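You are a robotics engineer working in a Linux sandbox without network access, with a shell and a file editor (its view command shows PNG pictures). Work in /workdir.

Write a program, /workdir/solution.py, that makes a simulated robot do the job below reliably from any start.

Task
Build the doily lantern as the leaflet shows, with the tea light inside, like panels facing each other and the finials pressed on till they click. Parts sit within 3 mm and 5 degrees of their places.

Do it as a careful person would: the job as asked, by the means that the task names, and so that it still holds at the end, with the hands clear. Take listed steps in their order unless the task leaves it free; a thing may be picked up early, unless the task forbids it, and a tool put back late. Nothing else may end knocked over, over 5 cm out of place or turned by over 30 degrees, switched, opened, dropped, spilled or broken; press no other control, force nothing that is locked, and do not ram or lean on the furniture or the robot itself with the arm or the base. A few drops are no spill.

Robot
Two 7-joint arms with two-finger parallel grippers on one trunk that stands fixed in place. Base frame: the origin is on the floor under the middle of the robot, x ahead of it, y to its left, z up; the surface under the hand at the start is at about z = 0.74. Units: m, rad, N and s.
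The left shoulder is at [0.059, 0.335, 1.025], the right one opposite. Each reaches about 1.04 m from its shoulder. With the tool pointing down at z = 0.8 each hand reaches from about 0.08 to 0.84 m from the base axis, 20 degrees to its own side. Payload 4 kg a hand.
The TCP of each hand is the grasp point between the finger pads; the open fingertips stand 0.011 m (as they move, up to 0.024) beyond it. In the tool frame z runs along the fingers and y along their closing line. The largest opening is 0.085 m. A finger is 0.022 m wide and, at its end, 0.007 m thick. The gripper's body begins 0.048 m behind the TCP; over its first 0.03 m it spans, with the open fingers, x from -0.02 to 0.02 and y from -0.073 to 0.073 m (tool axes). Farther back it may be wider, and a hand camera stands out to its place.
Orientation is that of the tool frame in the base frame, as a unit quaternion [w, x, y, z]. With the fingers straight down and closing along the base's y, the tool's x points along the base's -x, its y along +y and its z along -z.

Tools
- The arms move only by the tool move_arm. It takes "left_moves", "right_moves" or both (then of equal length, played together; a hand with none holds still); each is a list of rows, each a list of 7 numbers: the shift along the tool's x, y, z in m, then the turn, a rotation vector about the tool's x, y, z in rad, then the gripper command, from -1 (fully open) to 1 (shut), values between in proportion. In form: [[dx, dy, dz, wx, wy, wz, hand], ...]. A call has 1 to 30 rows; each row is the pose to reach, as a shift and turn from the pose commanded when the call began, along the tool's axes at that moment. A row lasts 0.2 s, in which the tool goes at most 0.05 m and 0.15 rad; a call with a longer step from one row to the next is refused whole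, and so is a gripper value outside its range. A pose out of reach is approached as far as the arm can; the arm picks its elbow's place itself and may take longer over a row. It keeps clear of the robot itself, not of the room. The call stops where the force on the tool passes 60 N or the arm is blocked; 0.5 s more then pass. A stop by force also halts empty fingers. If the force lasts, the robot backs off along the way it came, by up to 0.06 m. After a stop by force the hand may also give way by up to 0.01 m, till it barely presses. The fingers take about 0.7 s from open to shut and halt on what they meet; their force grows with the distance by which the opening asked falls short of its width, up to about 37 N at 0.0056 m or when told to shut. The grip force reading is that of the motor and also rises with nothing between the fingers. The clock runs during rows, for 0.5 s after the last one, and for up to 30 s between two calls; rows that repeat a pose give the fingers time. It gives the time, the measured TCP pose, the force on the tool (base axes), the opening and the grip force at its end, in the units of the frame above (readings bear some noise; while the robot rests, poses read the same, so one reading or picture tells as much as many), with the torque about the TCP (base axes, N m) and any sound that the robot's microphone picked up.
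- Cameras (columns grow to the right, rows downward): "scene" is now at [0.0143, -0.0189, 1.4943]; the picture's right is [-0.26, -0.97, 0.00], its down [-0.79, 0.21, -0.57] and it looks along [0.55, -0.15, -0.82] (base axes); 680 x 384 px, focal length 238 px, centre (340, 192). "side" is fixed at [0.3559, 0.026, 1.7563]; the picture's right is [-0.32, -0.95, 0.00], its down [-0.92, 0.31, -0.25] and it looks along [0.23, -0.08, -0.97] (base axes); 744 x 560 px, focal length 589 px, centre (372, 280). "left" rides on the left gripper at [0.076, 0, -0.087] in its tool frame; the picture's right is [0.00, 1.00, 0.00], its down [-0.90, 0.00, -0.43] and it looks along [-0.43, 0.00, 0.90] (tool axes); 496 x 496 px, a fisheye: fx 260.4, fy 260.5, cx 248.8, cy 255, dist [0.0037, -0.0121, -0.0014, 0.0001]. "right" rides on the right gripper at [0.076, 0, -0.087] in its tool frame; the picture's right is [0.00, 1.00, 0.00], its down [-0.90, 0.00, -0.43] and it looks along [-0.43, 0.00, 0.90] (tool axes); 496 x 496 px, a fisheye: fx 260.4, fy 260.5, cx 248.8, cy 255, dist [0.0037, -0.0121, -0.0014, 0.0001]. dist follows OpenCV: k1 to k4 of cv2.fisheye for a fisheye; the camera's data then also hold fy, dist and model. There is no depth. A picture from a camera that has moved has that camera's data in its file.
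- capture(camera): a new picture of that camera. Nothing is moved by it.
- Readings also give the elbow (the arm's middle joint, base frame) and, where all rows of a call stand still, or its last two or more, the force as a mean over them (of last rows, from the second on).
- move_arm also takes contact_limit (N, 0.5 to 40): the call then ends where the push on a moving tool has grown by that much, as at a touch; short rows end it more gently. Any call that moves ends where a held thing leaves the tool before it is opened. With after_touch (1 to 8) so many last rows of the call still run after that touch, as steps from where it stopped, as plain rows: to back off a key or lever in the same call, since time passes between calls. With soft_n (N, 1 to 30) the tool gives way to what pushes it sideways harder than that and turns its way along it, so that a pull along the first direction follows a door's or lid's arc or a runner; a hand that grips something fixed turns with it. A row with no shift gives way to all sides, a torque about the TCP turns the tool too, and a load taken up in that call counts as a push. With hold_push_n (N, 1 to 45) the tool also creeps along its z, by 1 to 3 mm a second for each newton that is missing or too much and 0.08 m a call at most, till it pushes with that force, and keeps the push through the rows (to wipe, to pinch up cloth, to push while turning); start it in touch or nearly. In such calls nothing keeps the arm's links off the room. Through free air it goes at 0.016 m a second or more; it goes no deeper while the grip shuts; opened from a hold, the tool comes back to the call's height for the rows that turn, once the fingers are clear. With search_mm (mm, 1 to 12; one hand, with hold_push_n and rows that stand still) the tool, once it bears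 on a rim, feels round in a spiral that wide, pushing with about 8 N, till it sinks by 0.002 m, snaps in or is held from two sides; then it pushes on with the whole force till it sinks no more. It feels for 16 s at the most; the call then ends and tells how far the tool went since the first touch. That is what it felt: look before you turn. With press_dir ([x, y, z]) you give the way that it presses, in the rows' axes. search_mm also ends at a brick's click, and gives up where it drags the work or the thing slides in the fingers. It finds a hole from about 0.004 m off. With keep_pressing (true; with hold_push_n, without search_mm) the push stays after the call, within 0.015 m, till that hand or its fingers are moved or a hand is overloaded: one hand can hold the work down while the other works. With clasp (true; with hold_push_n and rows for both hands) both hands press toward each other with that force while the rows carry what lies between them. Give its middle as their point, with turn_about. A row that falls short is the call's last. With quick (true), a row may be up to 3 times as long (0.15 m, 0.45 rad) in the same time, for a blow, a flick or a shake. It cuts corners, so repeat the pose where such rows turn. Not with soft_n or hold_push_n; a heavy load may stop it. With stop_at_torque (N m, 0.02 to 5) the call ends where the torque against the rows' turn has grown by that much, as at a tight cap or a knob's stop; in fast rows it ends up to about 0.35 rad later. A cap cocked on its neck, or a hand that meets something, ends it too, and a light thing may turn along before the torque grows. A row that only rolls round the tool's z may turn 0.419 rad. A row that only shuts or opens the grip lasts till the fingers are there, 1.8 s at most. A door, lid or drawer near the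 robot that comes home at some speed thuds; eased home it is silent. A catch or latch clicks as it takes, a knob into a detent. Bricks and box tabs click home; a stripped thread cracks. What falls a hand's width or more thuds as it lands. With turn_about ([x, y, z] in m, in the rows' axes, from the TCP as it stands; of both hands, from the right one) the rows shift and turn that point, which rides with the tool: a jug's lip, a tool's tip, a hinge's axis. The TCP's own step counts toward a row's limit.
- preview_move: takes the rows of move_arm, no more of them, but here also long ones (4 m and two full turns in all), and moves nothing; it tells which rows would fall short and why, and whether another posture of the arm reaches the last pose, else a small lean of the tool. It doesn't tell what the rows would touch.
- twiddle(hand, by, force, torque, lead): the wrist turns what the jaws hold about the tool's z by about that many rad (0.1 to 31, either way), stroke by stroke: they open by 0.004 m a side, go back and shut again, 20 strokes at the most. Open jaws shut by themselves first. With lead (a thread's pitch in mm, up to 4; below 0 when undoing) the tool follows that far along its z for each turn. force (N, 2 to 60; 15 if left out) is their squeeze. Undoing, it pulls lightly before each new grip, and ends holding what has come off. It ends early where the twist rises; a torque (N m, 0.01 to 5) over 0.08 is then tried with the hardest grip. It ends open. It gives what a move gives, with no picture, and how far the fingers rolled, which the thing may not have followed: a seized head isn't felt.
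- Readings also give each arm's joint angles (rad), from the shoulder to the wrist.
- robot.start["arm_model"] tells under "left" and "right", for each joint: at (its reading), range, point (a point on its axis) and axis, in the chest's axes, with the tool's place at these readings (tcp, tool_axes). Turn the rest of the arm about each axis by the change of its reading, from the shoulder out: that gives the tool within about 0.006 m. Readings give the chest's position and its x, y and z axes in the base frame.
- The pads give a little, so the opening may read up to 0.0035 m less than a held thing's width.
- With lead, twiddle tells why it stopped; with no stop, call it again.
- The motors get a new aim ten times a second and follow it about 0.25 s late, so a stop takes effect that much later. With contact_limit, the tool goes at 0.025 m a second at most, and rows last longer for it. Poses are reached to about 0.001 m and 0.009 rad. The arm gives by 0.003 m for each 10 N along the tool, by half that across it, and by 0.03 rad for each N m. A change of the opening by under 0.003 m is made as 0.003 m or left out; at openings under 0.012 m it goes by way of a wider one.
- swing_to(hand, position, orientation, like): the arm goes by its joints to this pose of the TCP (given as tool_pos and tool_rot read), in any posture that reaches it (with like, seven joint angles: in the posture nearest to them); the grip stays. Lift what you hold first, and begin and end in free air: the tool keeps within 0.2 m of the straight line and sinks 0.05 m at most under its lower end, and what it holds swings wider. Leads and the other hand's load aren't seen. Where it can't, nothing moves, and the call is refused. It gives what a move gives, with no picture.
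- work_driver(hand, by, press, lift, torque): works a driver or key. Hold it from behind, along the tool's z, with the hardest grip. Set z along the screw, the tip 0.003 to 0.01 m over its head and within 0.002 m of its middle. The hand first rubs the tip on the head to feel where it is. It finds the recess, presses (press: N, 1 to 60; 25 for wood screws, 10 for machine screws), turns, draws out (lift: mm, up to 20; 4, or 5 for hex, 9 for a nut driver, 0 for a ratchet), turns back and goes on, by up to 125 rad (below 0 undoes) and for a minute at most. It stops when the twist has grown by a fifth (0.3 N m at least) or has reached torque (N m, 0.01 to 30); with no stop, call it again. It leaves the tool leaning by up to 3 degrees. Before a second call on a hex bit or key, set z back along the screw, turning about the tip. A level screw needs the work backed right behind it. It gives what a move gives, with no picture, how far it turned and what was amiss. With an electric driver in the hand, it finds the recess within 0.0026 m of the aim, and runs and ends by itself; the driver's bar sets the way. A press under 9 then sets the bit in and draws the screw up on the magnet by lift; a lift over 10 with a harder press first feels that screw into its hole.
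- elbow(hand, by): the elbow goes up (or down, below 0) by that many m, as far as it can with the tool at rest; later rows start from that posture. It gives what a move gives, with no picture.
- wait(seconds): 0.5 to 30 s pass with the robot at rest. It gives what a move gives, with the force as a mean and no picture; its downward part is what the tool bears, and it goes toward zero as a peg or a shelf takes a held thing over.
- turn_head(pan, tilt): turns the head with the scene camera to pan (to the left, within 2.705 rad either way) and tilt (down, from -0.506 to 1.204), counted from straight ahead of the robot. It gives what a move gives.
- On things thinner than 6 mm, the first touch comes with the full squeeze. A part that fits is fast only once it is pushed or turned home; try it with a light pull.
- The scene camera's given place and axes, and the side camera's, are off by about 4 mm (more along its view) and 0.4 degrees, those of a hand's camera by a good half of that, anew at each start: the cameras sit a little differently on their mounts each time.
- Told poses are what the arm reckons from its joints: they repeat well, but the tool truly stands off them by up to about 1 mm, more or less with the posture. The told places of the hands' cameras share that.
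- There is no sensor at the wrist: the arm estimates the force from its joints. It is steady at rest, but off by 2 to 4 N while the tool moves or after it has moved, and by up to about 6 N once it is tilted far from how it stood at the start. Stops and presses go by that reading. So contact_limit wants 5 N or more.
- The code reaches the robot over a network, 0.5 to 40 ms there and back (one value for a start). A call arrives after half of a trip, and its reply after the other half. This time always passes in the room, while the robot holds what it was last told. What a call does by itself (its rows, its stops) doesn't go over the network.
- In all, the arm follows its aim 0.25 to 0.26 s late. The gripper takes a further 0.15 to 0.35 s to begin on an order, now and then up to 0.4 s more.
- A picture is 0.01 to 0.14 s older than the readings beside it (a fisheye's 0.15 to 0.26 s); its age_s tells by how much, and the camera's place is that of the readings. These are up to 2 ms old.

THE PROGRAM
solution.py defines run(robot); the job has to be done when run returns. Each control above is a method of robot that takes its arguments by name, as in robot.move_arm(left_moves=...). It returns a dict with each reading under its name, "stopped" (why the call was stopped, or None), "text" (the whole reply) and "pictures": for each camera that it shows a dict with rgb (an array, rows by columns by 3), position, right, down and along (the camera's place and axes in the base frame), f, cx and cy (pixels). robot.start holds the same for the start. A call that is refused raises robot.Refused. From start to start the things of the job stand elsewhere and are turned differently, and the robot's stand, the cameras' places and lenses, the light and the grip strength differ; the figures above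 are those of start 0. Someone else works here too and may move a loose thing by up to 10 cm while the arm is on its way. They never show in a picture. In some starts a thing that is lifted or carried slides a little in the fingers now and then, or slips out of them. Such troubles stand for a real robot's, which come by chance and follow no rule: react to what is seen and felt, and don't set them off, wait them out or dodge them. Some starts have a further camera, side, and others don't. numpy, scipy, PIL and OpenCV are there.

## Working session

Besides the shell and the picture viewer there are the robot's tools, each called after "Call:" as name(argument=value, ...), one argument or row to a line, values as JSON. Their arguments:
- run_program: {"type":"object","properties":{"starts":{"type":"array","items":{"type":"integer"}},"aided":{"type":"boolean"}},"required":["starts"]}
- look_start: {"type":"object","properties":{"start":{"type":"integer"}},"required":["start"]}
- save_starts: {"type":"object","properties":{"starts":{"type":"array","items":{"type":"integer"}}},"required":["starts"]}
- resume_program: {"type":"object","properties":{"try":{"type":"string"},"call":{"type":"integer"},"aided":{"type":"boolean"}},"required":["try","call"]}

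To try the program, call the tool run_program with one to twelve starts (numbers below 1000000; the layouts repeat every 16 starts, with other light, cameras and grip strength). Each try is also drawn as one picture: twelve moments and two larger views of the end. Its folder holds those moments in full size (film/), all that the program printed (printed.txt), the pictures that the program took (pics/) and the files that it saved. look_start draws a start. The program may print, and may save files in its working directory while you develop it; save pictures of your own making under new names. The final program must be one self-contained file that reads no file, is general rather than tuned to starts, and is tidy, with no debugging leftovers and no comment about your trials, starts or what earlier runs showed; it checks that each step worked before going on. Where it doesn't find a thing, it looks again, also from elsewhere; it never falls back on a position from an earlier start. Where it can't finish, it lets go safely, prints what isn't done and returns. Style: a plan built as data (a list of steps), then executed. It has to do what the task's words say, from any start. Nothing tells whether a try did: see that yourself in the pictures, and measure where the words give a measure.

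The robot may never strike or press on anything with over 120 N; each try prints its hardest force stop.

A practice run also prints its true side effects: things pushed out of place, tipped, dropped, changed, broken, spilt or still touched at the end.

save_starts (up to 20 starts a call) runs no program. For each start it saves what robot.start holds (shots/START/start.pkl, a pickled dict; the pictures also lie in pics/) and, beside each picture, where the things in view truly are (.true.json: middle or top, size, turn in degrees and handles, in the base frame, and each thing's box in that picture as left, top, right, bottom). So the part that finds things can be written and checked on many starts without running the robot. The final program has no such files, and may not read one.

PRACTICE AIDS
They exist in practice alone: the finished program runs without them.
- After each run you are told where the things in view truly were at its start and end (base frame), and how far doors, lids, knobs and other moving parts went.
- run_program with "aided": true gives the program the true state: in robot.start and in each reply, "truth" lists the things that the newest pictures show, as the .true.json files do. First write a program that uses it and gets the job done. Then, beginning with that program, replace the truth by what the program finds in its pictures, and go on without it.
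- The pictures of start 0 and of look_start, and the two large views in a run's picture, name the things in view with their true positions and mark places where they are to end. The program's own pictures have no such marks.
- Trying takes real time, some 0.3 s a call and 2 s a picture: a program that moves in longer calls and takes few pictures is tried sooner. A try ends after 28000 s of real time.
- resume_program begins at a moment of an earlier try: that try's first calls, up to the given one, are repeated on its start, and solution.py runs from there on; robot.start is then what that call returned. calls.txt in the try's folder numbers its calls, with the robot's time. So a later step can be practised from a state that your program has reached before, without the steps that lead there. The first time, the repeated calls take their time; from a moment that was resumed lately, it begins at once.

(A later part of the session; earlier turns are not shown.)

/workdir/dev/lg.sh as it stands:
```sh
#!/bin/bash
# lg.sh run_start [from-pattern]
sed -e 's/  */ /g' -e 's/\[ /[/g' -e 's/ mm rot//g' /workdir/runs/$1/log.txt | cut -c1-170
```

Call:
run_program(
  starts=[1,3,5,8,10,15],
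)

```text
start 1: the program ran to its end; ended at 1441 s after 730 calls; force stops 0; side effects: none; picture: runs/028_start1/film.png
truly, at the start (base frame, m): lantern base middle [0.656, -0.07, 0.757], turned -23.0 degrees; lantern post middle [0.76, 0.255, 0.819], turned 70.0 degrees; lantern post middle [0.743, 0.21, 0.819], turned 70.0 degrees; lantern post middle [0.727, 0.165, 0.819], turned -20.0 degrees; lantern post middle [0.711, 0.12, 0.819], turned -110.0 degrees; tea light middle [0.568, -0.196, 0.758], turned -26.0 degrees; doily panel middle [0.541, 0.178, 0.799], turned -7.0 degrees; doily panel middle [0.531, 0.102, 0.799], turned -7.0 degrees; doily panel middle [0.536, 0.14, 0.799], turned -7.0 degrees; doily panel middle [0.527, 0.065, 0.799], turned -7.0 degrees; lantern roof middle [0.709, -0.294, 0.764], turned 18.0 degrees; brass finial middle [0.771, -0.085, 0.748], turned -128.0 degrees; brass finial middle [0.468, -0.085, 0.748], turned -112.0 degrees; brass finial middle [0.687, -0.184, 0.748], turned -34.0 degrees; brass finial middle [0.503, -0.384, 0.748], turned -137.0 degrees; letter l block middle [0.56, 0.355, 0.756], turned -97.0 degrees
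truly, at the end (base frame, m): lantern base middle [0.455, -0.09, 0.757], turned 90.0 degrees; lantern post middle [0.41, -0.044, 0.822], turned -90.0 degrees; lantern post middle [0.409, -0.136, 0.822], turned 0.0 degrees; lantern post middle [0.502, -0.045, 0.822], turned 180.0 degrees; lantern post middle [0.501, -0.136, 0.822], turned 90.0 degrees; tea light middle [0.456, -0.09, 0.786], turned -33.0 degrees; doily panel middle [0.501, -0.09, 0.822], turned 90.0 degrees; doily panel middle [0.455, -0.044, 0.822], turned 0.0 degrees; doily panel middle [0.409, -0.09, 0.822], turned -90.0 degrees; doily panel middle [0.456, -0.136, 0.822], turned -180.0 degrees; lantern roof middle [0.456, -0.09, 0.902], turned -90.0 degrees; brass finial middle [0.409, -0.136, 0.897], turned 89.0 degrees; brass finial middle [0.502, -0.045, 0.897], turned 121.0 degrees; brass finial middle [0.41, -0.044, 0.897], turned 135.0 degrees; brass finial middle [0.501, -0.136, 0.897], turned -89.0 degrees; letter l block middle [0.56, 0.355, 0.756], turned -97.0 degrees

start 3: the program ran to its end; ended at 1885 s after 960 calls; force stops 0; side effects: none; picture: runs/028_start3/film.png
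truly, at the start (base frame, m): lantern base middle [0.655, -0.078, 0.757], turned -4.0 degrees; lantern post middle [0.687, 0.245, 0.819], turned 124.0 degrees; lantern post middle [0.713, 0.205, 0.819], turned 124.0 degrees; lantern post middle [0.74, 0.165, 0.819], turned 34.0 degrees; lantern post middle [0.767, 0.126, 0.819], turned -56.0 degrees; tea light middle [0.77, -0.401, 0.758], turned 168.0 degrees; doily panel middle [0.519, 0.201, 0.799], turned -13.0 degrees; doily panel middle [0.503, 0.127, 0.799], turned -13.0 degrees; doily panel middle [0.511, 0.164, 0.799], turned -13.0 degrees; doily panel middle [0.494, 0.09, 0.799], turned -13.0 degrees; lantern roof middle [0.74, -0.242, 0.764], turned 102.0 degrees; brass finial middle [0.553, 0.002, 0.748], turned 143.0 degrees; brass finial middle [0.561, -0.204, 0.748], turned 130.0 degrees; brass finial middle [0.771, -0.095, 0.748], turned 56.0 degrees; brass finial middle [0.474, 0.021, 0.748], turned 56.0 degrees; panel rack middle [0.507, 0.148, 0.749], turned -103.0 degrees
truly, at the end (base frame, m): lantern base middle [0.425, -0.165, 0.757], turned 0.0 degrees; lantern post middle [0.472, -0.211, 0.822], turned 90.0 degrees; lantern post middle [0.472, -0.119, 0.822], turned 180.0 degrees; lantern post middle [0.379, -0.211, 0.822], turned 0.0 degrees; lantern post middle [0.379, -0.119, 0.822], turned -90.0 degrees; tea light middle [0.425, -0.165, 0.786], turned 69.0 degrees; doily panel middle [0.472, -0.165, 0.822], turned -90.0 degrees; doily panel middle [0.426, -0.119, 0.822], turned 180.0 degrees; doily panel middle [0.379, -0.165, 0.822], turned -90.0 degrees; doily panel middle [0.426, -0.211, 0.822], turned 180.0 degrees; lantern roof middle [0.426, -0.165, 0.902], turned 90.0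 degrees; brass finial middle [0.472, -0.119, 0.897], turned 91.0 degrees; brass finial middle [0.472, -0.211, 0.897], turned -17.0 degrees; brass finial middle [0.379, -0.119, 0.897], turned 45.0 degrees; brass finial middle [0.379, -0.211, 0.897], turned -42.0 degrees; letter l block middle [0.56, 0.355, 0.756], turned -97.0 degrees

start 5: the program ran to its end; ended at 1661 s after 819 calls; force stops 0; side effects: none; picture: runs/028_start5/film.png
truly, at the start (base frame, m): lantern base middle [0.385, 0.074, 0.757], turned -91.0 degrees; lantern post middle [0.659, 0.289, 0.819], turned 120.0 degrees; lantern post middle [0.683, 0.247, 0.819], turned 120.0 degrees; lantern post middle [0.707, 0.205, 0.819], turned 30.0 degrees; lantern post middle [0.731, 0.164, 0.819], turned -60.0 degrees; tea light middle [0.621, 0.091, 0.758], turned -5.0 degrees; doily panel middle [0.477, 0.325, 0.799], turned 19.0 degrees; doily panel middle [0.501, 0.253, 0.799], turned 19.0 degrees; doily panel middle [0.489, 0.289, 0.799], turned 19.0 degrees; doily panel middle [0.514, 0.217, 0.799], turned 19.0 degrees; lantern roof middle [0.62, -0.235, 0.764], turned 173.0 degrees; brass finial middle [0.702, -0.082, 0.748], turned 84.0 degrees; brass finial middle [0.629, -0.131, 0.748], turned -140.0 degrees; brass finial middle [0.575, -0.08, 0.748], turned -142.0 degrees; brass finial middle [0.721, 0.0, 0.748], turned 133.0 degrees; letter l block middle [0.51, 0.455, 0.756], turned -97.0 degrees
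truly, at the end (base frame, m): lantern base middle [0.426, -0.06, 0.757], turned -90.0 degrees; lantern post middle [0.472, -0.105, 0.822], turned 90.0 degrees; lantern post middle [0.471, -0.013, 0.822], turned -180.0 degrees; lantern post middle [0.38, -0.106, 0.822], turned 0.0 degrees; lantern post middle [0.38, -0.014, 0.822], turned -90.0 degrees; tea light middle [0.426, -0.06, 0.786], turned 87.0 degrees; doily panel middle [0.472, -0.059, 0.822], turned 90.0 degrees; doily panel middle [0.426, -0.014, 0.822], turned 1.0 degrees; doily panel middle [0.38, -0.06, 0.822], turned 90.0 degrees; doily panel middle [0.426, -0.106, 0.822], turned -180.0 degrees; lantern roof middle [0.426, -0.06, 0.902], turned -90.0 degrees; brass finial middle [0.38, -0.106, 0.897], turned -60.0 degrees; brass finial middle [0.472, -0.105, 0.897], turned -127.0 degrees; brass finial middle [0.38, -0.014, 0.897], turned 75.0 degrees; brass finial middle [0.471, -0.013, 0.897], turned 77.0 degrees; letter l block middle [0.51, 0.455, 0.756], turned -97.0 degrees

start 8: the program ran to its end; ended at 1080 s after 589 calls; force stops 0; side effects: none; picture: runs/028_start8/film.png
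truly, at the start (base frame, m): lantern base middle [0.591, -0.032, 0.757], turned -87.0 degrees; lantern post middle [0.736, 0.203, 0.819], turned 106.0 degrees; lantern post middle [0.75, 0.157, 0.819], turned 106.0 degrees; lantern post middle [0.763, 0.111, 0.819], turned 16.0 degrees; lantern post middle [0.776, 0.065, 0.819], turned -74.0 degrees; tea light middle [0.735, -0.034, 0.758], turned 8.0 degrees; doily panel middle [0.569, 0.248, 0.799], turned 11.0 degrees; doily panel middle [0.584, 0.173, 0.799], turned 11.0 degrees; doily panel middle [0.577, 0.21, 0.799], turned 11.0 degrees; doily panel middle [0.592, 0.136, 0.799], turned 11.0 degrees; lantern roof middle [0.648, -0.334, 0.764], turned -2.0 degrees; brass finial middle [0.412, -0.037, 0.748], turned 86.0 degrees; brass finial middle [0.479, -0.203, 0.748], turned -65.0 degrees; brass finial middle [0.467, -0.06, 0.748], turned 134.0 degrees; brass finial middle [0.686, -0.113, 0.748], turned -111.0 degrees; panel rack middle [0.58, 0.195, 0.749], turned -79.0 degrees
truly, at the end (base frame, m): lantern base middle [0.591, -0.031, 0.757], turned -87.0 degrees; lantern post middle [0.639, -0.077, 0.823], turned 93.0 degrees; lantern post middle [0.635, 0.018, 0.823], turned -177.0 degrees; lantern post middle [0.547, -0.08, 0.822], turned 3.0 degrees; lantern post middle [0.543, 0.012, 0.822], turned -87.0 degrees; tea light middle [0.591, -0.031, 0.786], turned 63.0 degrees; doily panel middle [0.637, -0.039, 0.918], turned -87.0 degrees; doily panel middle [0.585, 0.174, 0.799], turned 12.0 degrees; doily panel middle [0.577, 0.211, 0.799], turned 12.0 degrees; doily panel middle [0.592, 0.137, 0.799], turned 12.0 degrees; lantern roof middle [0.648, -0.334, 0.764], turned -2.0 degrees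; brass finial middle [0.412, -0.037, 0.748], turned 86.0 degrees; brass finial middle [0.479, -0.203, 0.748], turned -65.0 degrees; brass finial middle [0.467, -0.06, 0.748], turned 134.0 degrees; brass finial middle [0.635, -0.162, 0.748], turned 163.0 degrees; letter l block middle [0.51, 0.405, 0.756], turned -97.0 degrees
FAILED slide in a pink panel: the pink panel cannot be put down

start 10: the program ran to its end; ended at 1829 s after 901 calls; force stops 0; side effects: none; picture: runs/028_start10/film.png
truly, at the start (base frame, m): lantern base middle [0.764, -0.032, 0.757], turned 176.0 degrees; lantern post middle [0.731, 0.261, 0.819], turned 94.0 degrees; lantern post middle [0.734, 0.213, 0.819], turned 94.0 degrees; lantern post middle [0.737, 0.166, 0.819], turned 4.0 degrees; lantern post middle [0.741, 0.118, 0.819], turned -86.0 degrees; tea light middle [0.631, -0.202, 0.758], turned -56.0 degrees; doily panel middle [0.528, 0.198, 0.799], turned 21.0 degrees; doily panel middle [0.556, 0.127, 0.799], turned 21.0 degrees; doily panel middle [0.542, 0.162, 0.799], turned 21.0 degrees; doily panel middle [0.569, 0.091, 0.799], turned 21.0 degrees; lantern roof middle [0.767, -0.227, 0.764], turned 30.0 degrees; brass finial middle [0.521, -0.356, 0.748], turned 22.0 degrees; brass finial middle [0.543, -0.03, 0.748], turned 122.0 degrees; brass finial middle [0.586, -0.141, 0.748], turned 43.0 degrees; brass finial middle [0.542, -0.297, 0.748], turned -45.0 degrees; letter l block middle [0.61, 0.355, 0.756], turned -97.0 degrees
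truly, at the end (base frame, m): lantern base middle [0.409, -0.06, 0.757], turned 1.0 degrees; lantern post middle [0.455, -0.106, 0.822], turned 91.0 degrees; lantern post middle [0.455, -0.014, 0.822], turned -179.0 degrees; lantern post middle [0.363, -0.107, 0.822], turned 1.0 degrees; lantern post middle [0.362, -0.015, 0.822], turned -89.0 degrees; tea light middle [0.409, -0.061, 0.786], turned -74.0 degrees; doily panel middle [0.455, -0.06, 0.822], turned -90.0 degrees; doily panel middle [0.409, -0.014, 0.822], turned 1.0 degrees; doily panel middle [0.363, -0.061, 0.822], turned -90.0 degrees; doily panel middle [0.409, -0.106, 0.822], turned 0.0 degrees; lantern roof middle [0.409, -0.06, 0.902], turned -179.0 degrees; brass finial middle [0.363, -0.107, 0.897], turned -56.0 degrees; brass finial middle [0.455, -0.014, 0.897], turned -149.0 degrees; brass finial middle [0.362, -0.015, 0.897], turned 130.0 degrees; brass finial middle [0.455, -0.106, 0.897], turned -72.0 degrees; letter l block middle [0.61, 0.355, 0.756], turned -97.0 degrees

start 15: the program ran to its end; ended at 1381 s after 599 calls; force stops 0; side effects: none; picture: runs/028_start15/film.png
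truly, at the start (base frame, m): lantern base middle [0.601, -0.001, 0.757], turned 19.0 degrees; lantern post middle [0.742, 0.26, 0.819], turned 122.0 degrees; lantern post middle [0.767, 0.219, 0.819], turned 122.0 degrees; lantern post middle [0.793, 0.179, 0.819], turned 32.0 degrees; lantern post middle [0.818, 0.138, 0.819], turned -58.0 degrees; tea light middle [0.409, -0.158, 0.758], turned -161.0 degrees; doily panel middle [0.521, 0.319, 0.799], turned 32.0 degrees; doily panel middle [0.562, 0.254, 0.799], turned 32.0 degrees; doily panel middle [0.541, 0.287, 0.799], turned 32.0 degrees; doily panel middle [0.582, 0.222, 0.799], turned 32.0 degrees; lantern roof middle [0.703, -0.279, 0.764], turned -99.0 degrees; brass finial middle [0.567, -0.2, 0.748], turned 7.0 degrees; brass finial middle [0.518, -0.287, 0.748], turned -64.0 degrees; brass finial middle [0.733, -0.085, 0.748], turned -178.0 degrees; brass finial middle [0.492, -0.03, 0.748], turned -89.0 degrees; panel rack middle [0.55, 0.273, 0.749], turned -58.0 degrees
truly, at the end (base frame, m): lantern base middle [0.485, -0.03, 0.757], turned 0.0 degrees; lantern post middle [0.531, -0.076, 0.822], turned 90.0 degrees; lantern post middle [0.531, 0.015, 0.822], turned 180.0 degrees; lantern post middle [0.439, -0.076, 0.822], turned 0.0 degrees; lantern post middle [0.439, 0.016, 0.822], turned -90.0 degrees; tea light middle [0.485, -0.031, 0.786], turned -161.0 degrees; doily panel middle [0.645, 0.228, 0.753], turned -30.0 degrees; doily panel middle [0.556, 0.26, 0.799], turned 34.0 degrees; doily panel middle [0.535, 0.291, 0.799], turned 34.0 degrees; doily panel middle [0.573, 0.233, 0.799], turned 34.0 degrees; lantern roof middle [0.703, -0.279, 0.764], turned -99.0 degrees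; brass finial middle [0.567, -0.2, 0.748], turned 7.0 degrees; brass finial middle [0.518, -0.287, 0.748], turned -64.0 degrees; brass finial middle [0.733, -0.085, 0.748], turned -178.0 degrees; brass finial middle [0.44, -0.259, 0.748], turned 172.0 degrees; letter l block middle [0.56, 0.455, 0.756], turned -97.0 degrees
FAILED slide in a pink panel: the pink panel is not held as it should be
```

```bash
cd /workdir; cat > dev/ts.sh <<'E'
#!/bin/bash
# ts.sh RUN : short list of troubles per start
cd /workdir/dev; for d in ../runs/$1_start*; do s=$(basename $d); echo "== $s"; ./lg.sh $s | grep -E "TROUBLE|INJECT|FAILED|\] drag " | sed -E 's/TROUBLE (the )?//; s/ out of the fingers//; s/INJECT drop/INJ/; s/ [0-9]+s\]/]/; s/(drag [a-z]+) \[.*\] (True|False).*/\1 \2/; s/(INJ [a-z ]+) \[.*/\1/' | head -${N:-30} | cut -c1-70 | tr '\n' ';'; echo; done
E
chmod +x dev/ts.sh; dev/ts.sh 028
```

```text
== 028_start1
[36] INJ finial;[39] finial slipped;[200] INJ post;[203] post slipped;[320] INJ pink panel;[323] pink panel slipped;[430] INJ blue panel;[433] blue panel slipped;[630] finial is not where it was;
== 028_start10
[36] INJ finial;[39] finial slipped;[80] base was missed by the grip;[181] INJ post;[184] post slipped;[327] INJ pink panel;[330] pink panel slipped;[448] panel rack came along with a blue panel;[477] panel rack came along with a blue panel;[491] panel rack is not where it was;[551] blue panel is not where it was;[581] INJ blue panel;[584] blue panel slipped;[609] blue panel is not where it was;[683] INJ roof;[686] roof slipped;
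== 028_start15
[35] INJ finial;[38] finial slipped;[101] INJ tea light;[104] tea light slipped;[206] INJ post;[209] post slipped;[353] INJ pink panel;[356] pink panel slipped;[381] pink panel was missed by the grip;[415] pink panel was missed by the grip;[445] pink panel was missed by the grip;[474] pink panel was missed by the grip;[503] pink panel was missed by the grip;[533] pink panel was missed by the grip;[573] pink panel is not held as it should be;
== 028_start3
[34] INJ finial;[37] finial slipped;[64] finial was missed by the grip;[143] INJ tea light;[146] tea light slipped;[171] tea light was missed by the grip;[196] tea light was missed by the grip;[222] tea light was missed by the grip;[299] INJ post;[302] post slipped;[476] INJ pink panel;[479] pink panel slipped;[602] INJ blue panel;[605] blue panel slipped;[710] INJ roof;[713] roof slipped;[900] finial slipped;
== 028_start5
[149] INJ post;[152] post slipped;[262] INJ pink panel;[265] pink panel slipped;[417] INJ blue panel;[420] blue panel slipped;[485] INJ roof;[488] roof slipped;[515] INJ roof;[518] roof slipped;[590] finial is not where it was;[701] INJ finial;[704] finial slipped;
== 028_start8
[34] INJ finial;[37] finial slipped;[63] INJ tea light;[66] tea light slipped;[125] INJ post;[128] post slipped;[313] INJ pink panel;[316] pink panel slipped;[329] drag left True;[359] pink panel was missed by the grip;[577] pink panel would not go in;[578] pink panel cannot be put down;[578] pink panel cannot be put down;[578] pink panel cannot be put down;[578] pink panel cannot be put down;[578] pink panel cannot be put down;
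```

```bash
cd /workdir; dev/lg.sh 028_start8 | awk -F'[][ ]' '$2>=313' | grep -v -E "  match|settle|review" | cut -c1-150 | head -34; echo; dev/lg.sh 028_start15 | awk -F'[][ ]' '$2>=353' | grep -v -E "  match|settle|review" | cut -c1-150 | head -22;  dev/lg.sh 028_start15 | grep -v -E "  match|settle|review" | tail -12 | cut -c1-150
```

```text
[313 59s] INJECT drop pink panel [0.659 0.054 1.098]
[316 59s] TROUBLE the pink panel slipped out of the fingers
[329 62s] match 0.17 -0.33 0.08 panel rack [568.21 251.87 745.8 ] [3.51 0.38 11.88]
[329 62s] match 0.30 -0.13 0.08 base [637.01 -29.35 768.82] [-0.17 0.19 90.19]
[329 63s] match 0.90 0.70 -0.04 None [863.65 206.49 743.61] [-32.3 109.4 -107.72]
[329 64s] match 0.89 0.70 -0.04 None [864.18 206.4 742.88] [-32.16 109.21 -107.88]
[329 64s] match 0.91 0.69 -0.04 None [863.08 206.6 744.41] [-32.45 109.62 -107.56]
[329 64s] match 0.89 0.70 -0.04 None [864.06 206.34 743.11] [-32.26 109.29 -107.75]
[329 64s] match 0.90 0.70 -0.04 None [863.23 206.65 744.15] [-32.34 109.52 -107.7 ]
[329 64s] match 0.87 0.70 0.00 None [864.98 206.54 741.64] [-31.87 108.76 -108.74]
[329 64s] match 0.88 0.69 -0.04 None [859.37 207.54 749.15] [-32.75 110.63 -106.98]
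[329 64s] match 0.90 0.69 -0.04 None [860.1 207.35 748.15] [-32.69 110.39 -107.09]
[329 64s] match 0.88 0.69 -0.04 None [858.84 207.64 749.83] [-32.87 110.77 -106.9 ]
[329 64s] match 0.90 0.69 -0.04 None [859.97 207.3 748.41] [-32.79 110.49 -106.95]
[329 64s] match 0.88 0.69 -0.04 None [858.9 207.73 749.67] [-32.76 110.69 -107.03]
[329 64s] match 0.87 0.70 0.00 None [864.94 206.54 741.65] [-31.88 108.74 -108.73]
[329 64s] match 0.74 0.62 -0.04 None [850.2 209.19 760.16] [-34.96 112.41 -105.87]
[329 65s] match 0.77 0.63 -0.04 None [852.02 208.77 757.76] [-34.7 111.93 -106.12]
[329 65s] match 0.66 0.60 -0.04 None [847.42 210.06 764.04] [-35.36 113.22 -105.66]
[329 65s] match 0.77 0.63 -0.04 None [851.74 208.72 758.25] [-34.99 112.06 -105.97]
[329 65s] match 0.67 0.60 -0.04 None [847.7 210.1 763.49] [-35.14 113.05 -105.85]
[329 65s] refound pink panel [0.894 0.161 0.742] [864.98 206.54 741.64] [-31.87 108.76 -108.74] 0.78
[329 65s] match 0.17 -0.33 0.08 panel rack [568.21 251.87 745.8 ] [3.51 0.38 11.88]
[329 65s] match 0.30 -0.13 0.08 base [637.01 -29.35 768.82] [-0.17 0.19 90.19]
[329 66s] match 0.89 0.68 -0.04 None [864.35 206.38 742.71] [87.92 25.87 25.87]
[329 66s] match 0.90 0.68 -0.04 None [863.83 206.47 743.43] [88.1 25.99 25.83]
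[329 66s] match 0.88 0.68 -0.04 None [864.81 206.32 742.09] [87.77 25.78 25.88]
[329 66s] match 0.88 0.68 -0.04 None [864.7 206.26 742.29] [87.86 25.86 25.91]
[329 67s] match 0.90 0.68 -0.04 None [863.94 206.53 743.22] [88. 25.9 25.8]
[329 67s] match 0.87 0.68 0.00 None [864.98 206.53 741.64] [87.34 25.59 25.59]
[329 67s] match 0.90 0.69 -0.04 None [859.94 207.25 748.47] [-32.85 110.52 -106.87]
[329 67s] match 0.91 0.69 -0.04 None [860.77 207.09 747.32] [-32.73 110.24 -107.07]
[329 67s] match 0.88 0.69 -0.04 None [859.27 207.42 749.36] [-32.93 110.72 -106.77]
[329 67s] match 0.90 0.69 -0.04 None [860.64 207.04 747.55] [-32.81 110.32 -106.95]

[353 70s] INJECT drop pink panel [0.576 0.175 0.968]
[356 70s] TROUBLE the pink panel slipped out of the fingers
[369 72s] match 0.15 -0.32 0.08 panel rack [516.98 322.66 745.84] [-1.05 -0.3 32.73]
[369 73s] match 0.16 -0.30 0.08 base [531.26 -28.81 768.82] [0.12 0.36 90.12]
[369 74s] match 0.89 0.92 -0.04 None [642.88 169.71 753.81] [-32.47 -122.26 -126.19]
[369 74s] match 0.90 0.92 -0.04 None [642.86 169.72 753.89] [-32.51 -122.31 -126.14]
[369 74s] match 0.89 0.92 -0.04 None [642.91 169.7 753.74] [-32.43 -122.23 -126.23]
[369 74s] match 0.89 0.92 -0.04 None [642.89 169.73 753.81] [-32.47 -122.27 -126.18]
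[369 74s] match 0.89 0.92 -0.04 None [642.88 169.69 753.81] [-32.47 -122.26 -126.19]
[369 74s] match 0.89 0.95 -0.04 None [669.32 275.51 753.31] [1.64 -114.15 110.79]
[369 74s] match 0.89 0.95 -0.04 None [669.33 275.52 753.27] [1.63 -114.12 110.81]
[369 75s] match 0.89 0.95 -0.04 None [669.3 275.51 753.36] [1.65 -114.18 110.77]
[369 75s] match 0.89 0.95 -0.04 None [669.31 275.49 753.32] [1.64 -114.15 110.79]
[369 75s] match 0.89 0.95 -0.04 None [669.33 275.53 753.3 ] [1.63 -114.14 110.79]
[369 75s] match 0.36 0.49 0.00 None [668.05 272.63 741.62] [-14.07 -120.2 120.2 ]
[369 75s] match 0.36 0.48 -0.04 None [602.18 197.69 811.08] [111.34 84.67 60.19]
[369 75s] match 0.35 0.51 -0.04 None [601.89 197.04 812.14] [111.35 84.92 60.03]
[369 75s] match 0.36 0.43 -0.04 None [602. 196.46 807.74] [109.59 85.19 62.26]
[369 75s] match 0.36 0.46 -0.04 None [602.63 198.16 810.18] [111.7 84.21 60.39]
[369 75s] match 0.34 0.53 -0.04 None [597.99 196.79 809.81] [108.9 83.58 62.07]
[369 75s] refound pink panel [0.656 0.223 0.754] [669.33 275.53 753.3 ] [1.63 -114.14 110.79] 0.88
[369 76s] match 0.15 -0.32 0.08 panel rack [516.98 322.66 745.84] [-1.05 -0.3 32.73]
[550 145s] choose pink panel ('left', 54) 3.21
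[555 145s] confirm pink panel 0.98 0.98 [0.03 0.08 -1.16] [-0.04 -0.09 -0. ]
[560 145s] table [-0.93 1.2 1.52] [-0.18 0.07 -0.28] [0.4 -1.9 2.2]
[564 146s] meeting right 2 0.29 [0.65 -0.076 0.907] 3
[573 147s] in hand 0.14 [-1.62 7.06 1.61] [6.55 1.57 -2.38] 
[573 147s] TROUBLE the pink panel is not held as it should be
[583 150s] slips 0.14 0.27 [-0.08 -13.71 1.79] [-11.17 -0.01 0.34]
[583 150s] measure pink panel 0.25 [0.1 -13.52 1.74] [-10.34 0.2 0.77] | 0.76 [-0.57 1.11 0.6 ] [0.03 -0.01 -0.18]
[587 150s] measure pink panel 0.16 [0.32 0.47 0.97] [0.74 0.14 0.05] | 0.75 [0.16 0.88 -0.29] [0.01 -0.01 -0.02]
[589 150s] peck pink panel 0 [-0.36 0.05 7.53] [-0.29 0.09 0.07] [2.1 0.2 -4.7]
[590 150s] lowered pink panel 0 [0.03 -0.37 -2.16] [-0.31 0.13 -0.07] [1.9 0.3 -3.2]
[594 151s] placed pink panel 0.21 [-0.1 -0.12 -0.07] [0.13 0.15 0.28] 
```

```bash
cd /workdir; wc -l dev/p*.py
```

```text
   113 dev/p0_math.py
   135 dev/p1_shape.py
   106 dev/p1b_parts.py
   255 dev/p2_view.py
   218 dev/p3_arm.py
   231 dev/p4_space.py
   193 dev/p5_find.py
   380 dev/p6_scene.py
   154 dev/p7_grips.py
   423 dev/p8_build.py
   215 dev/p9_plan.py
  2423 total
```

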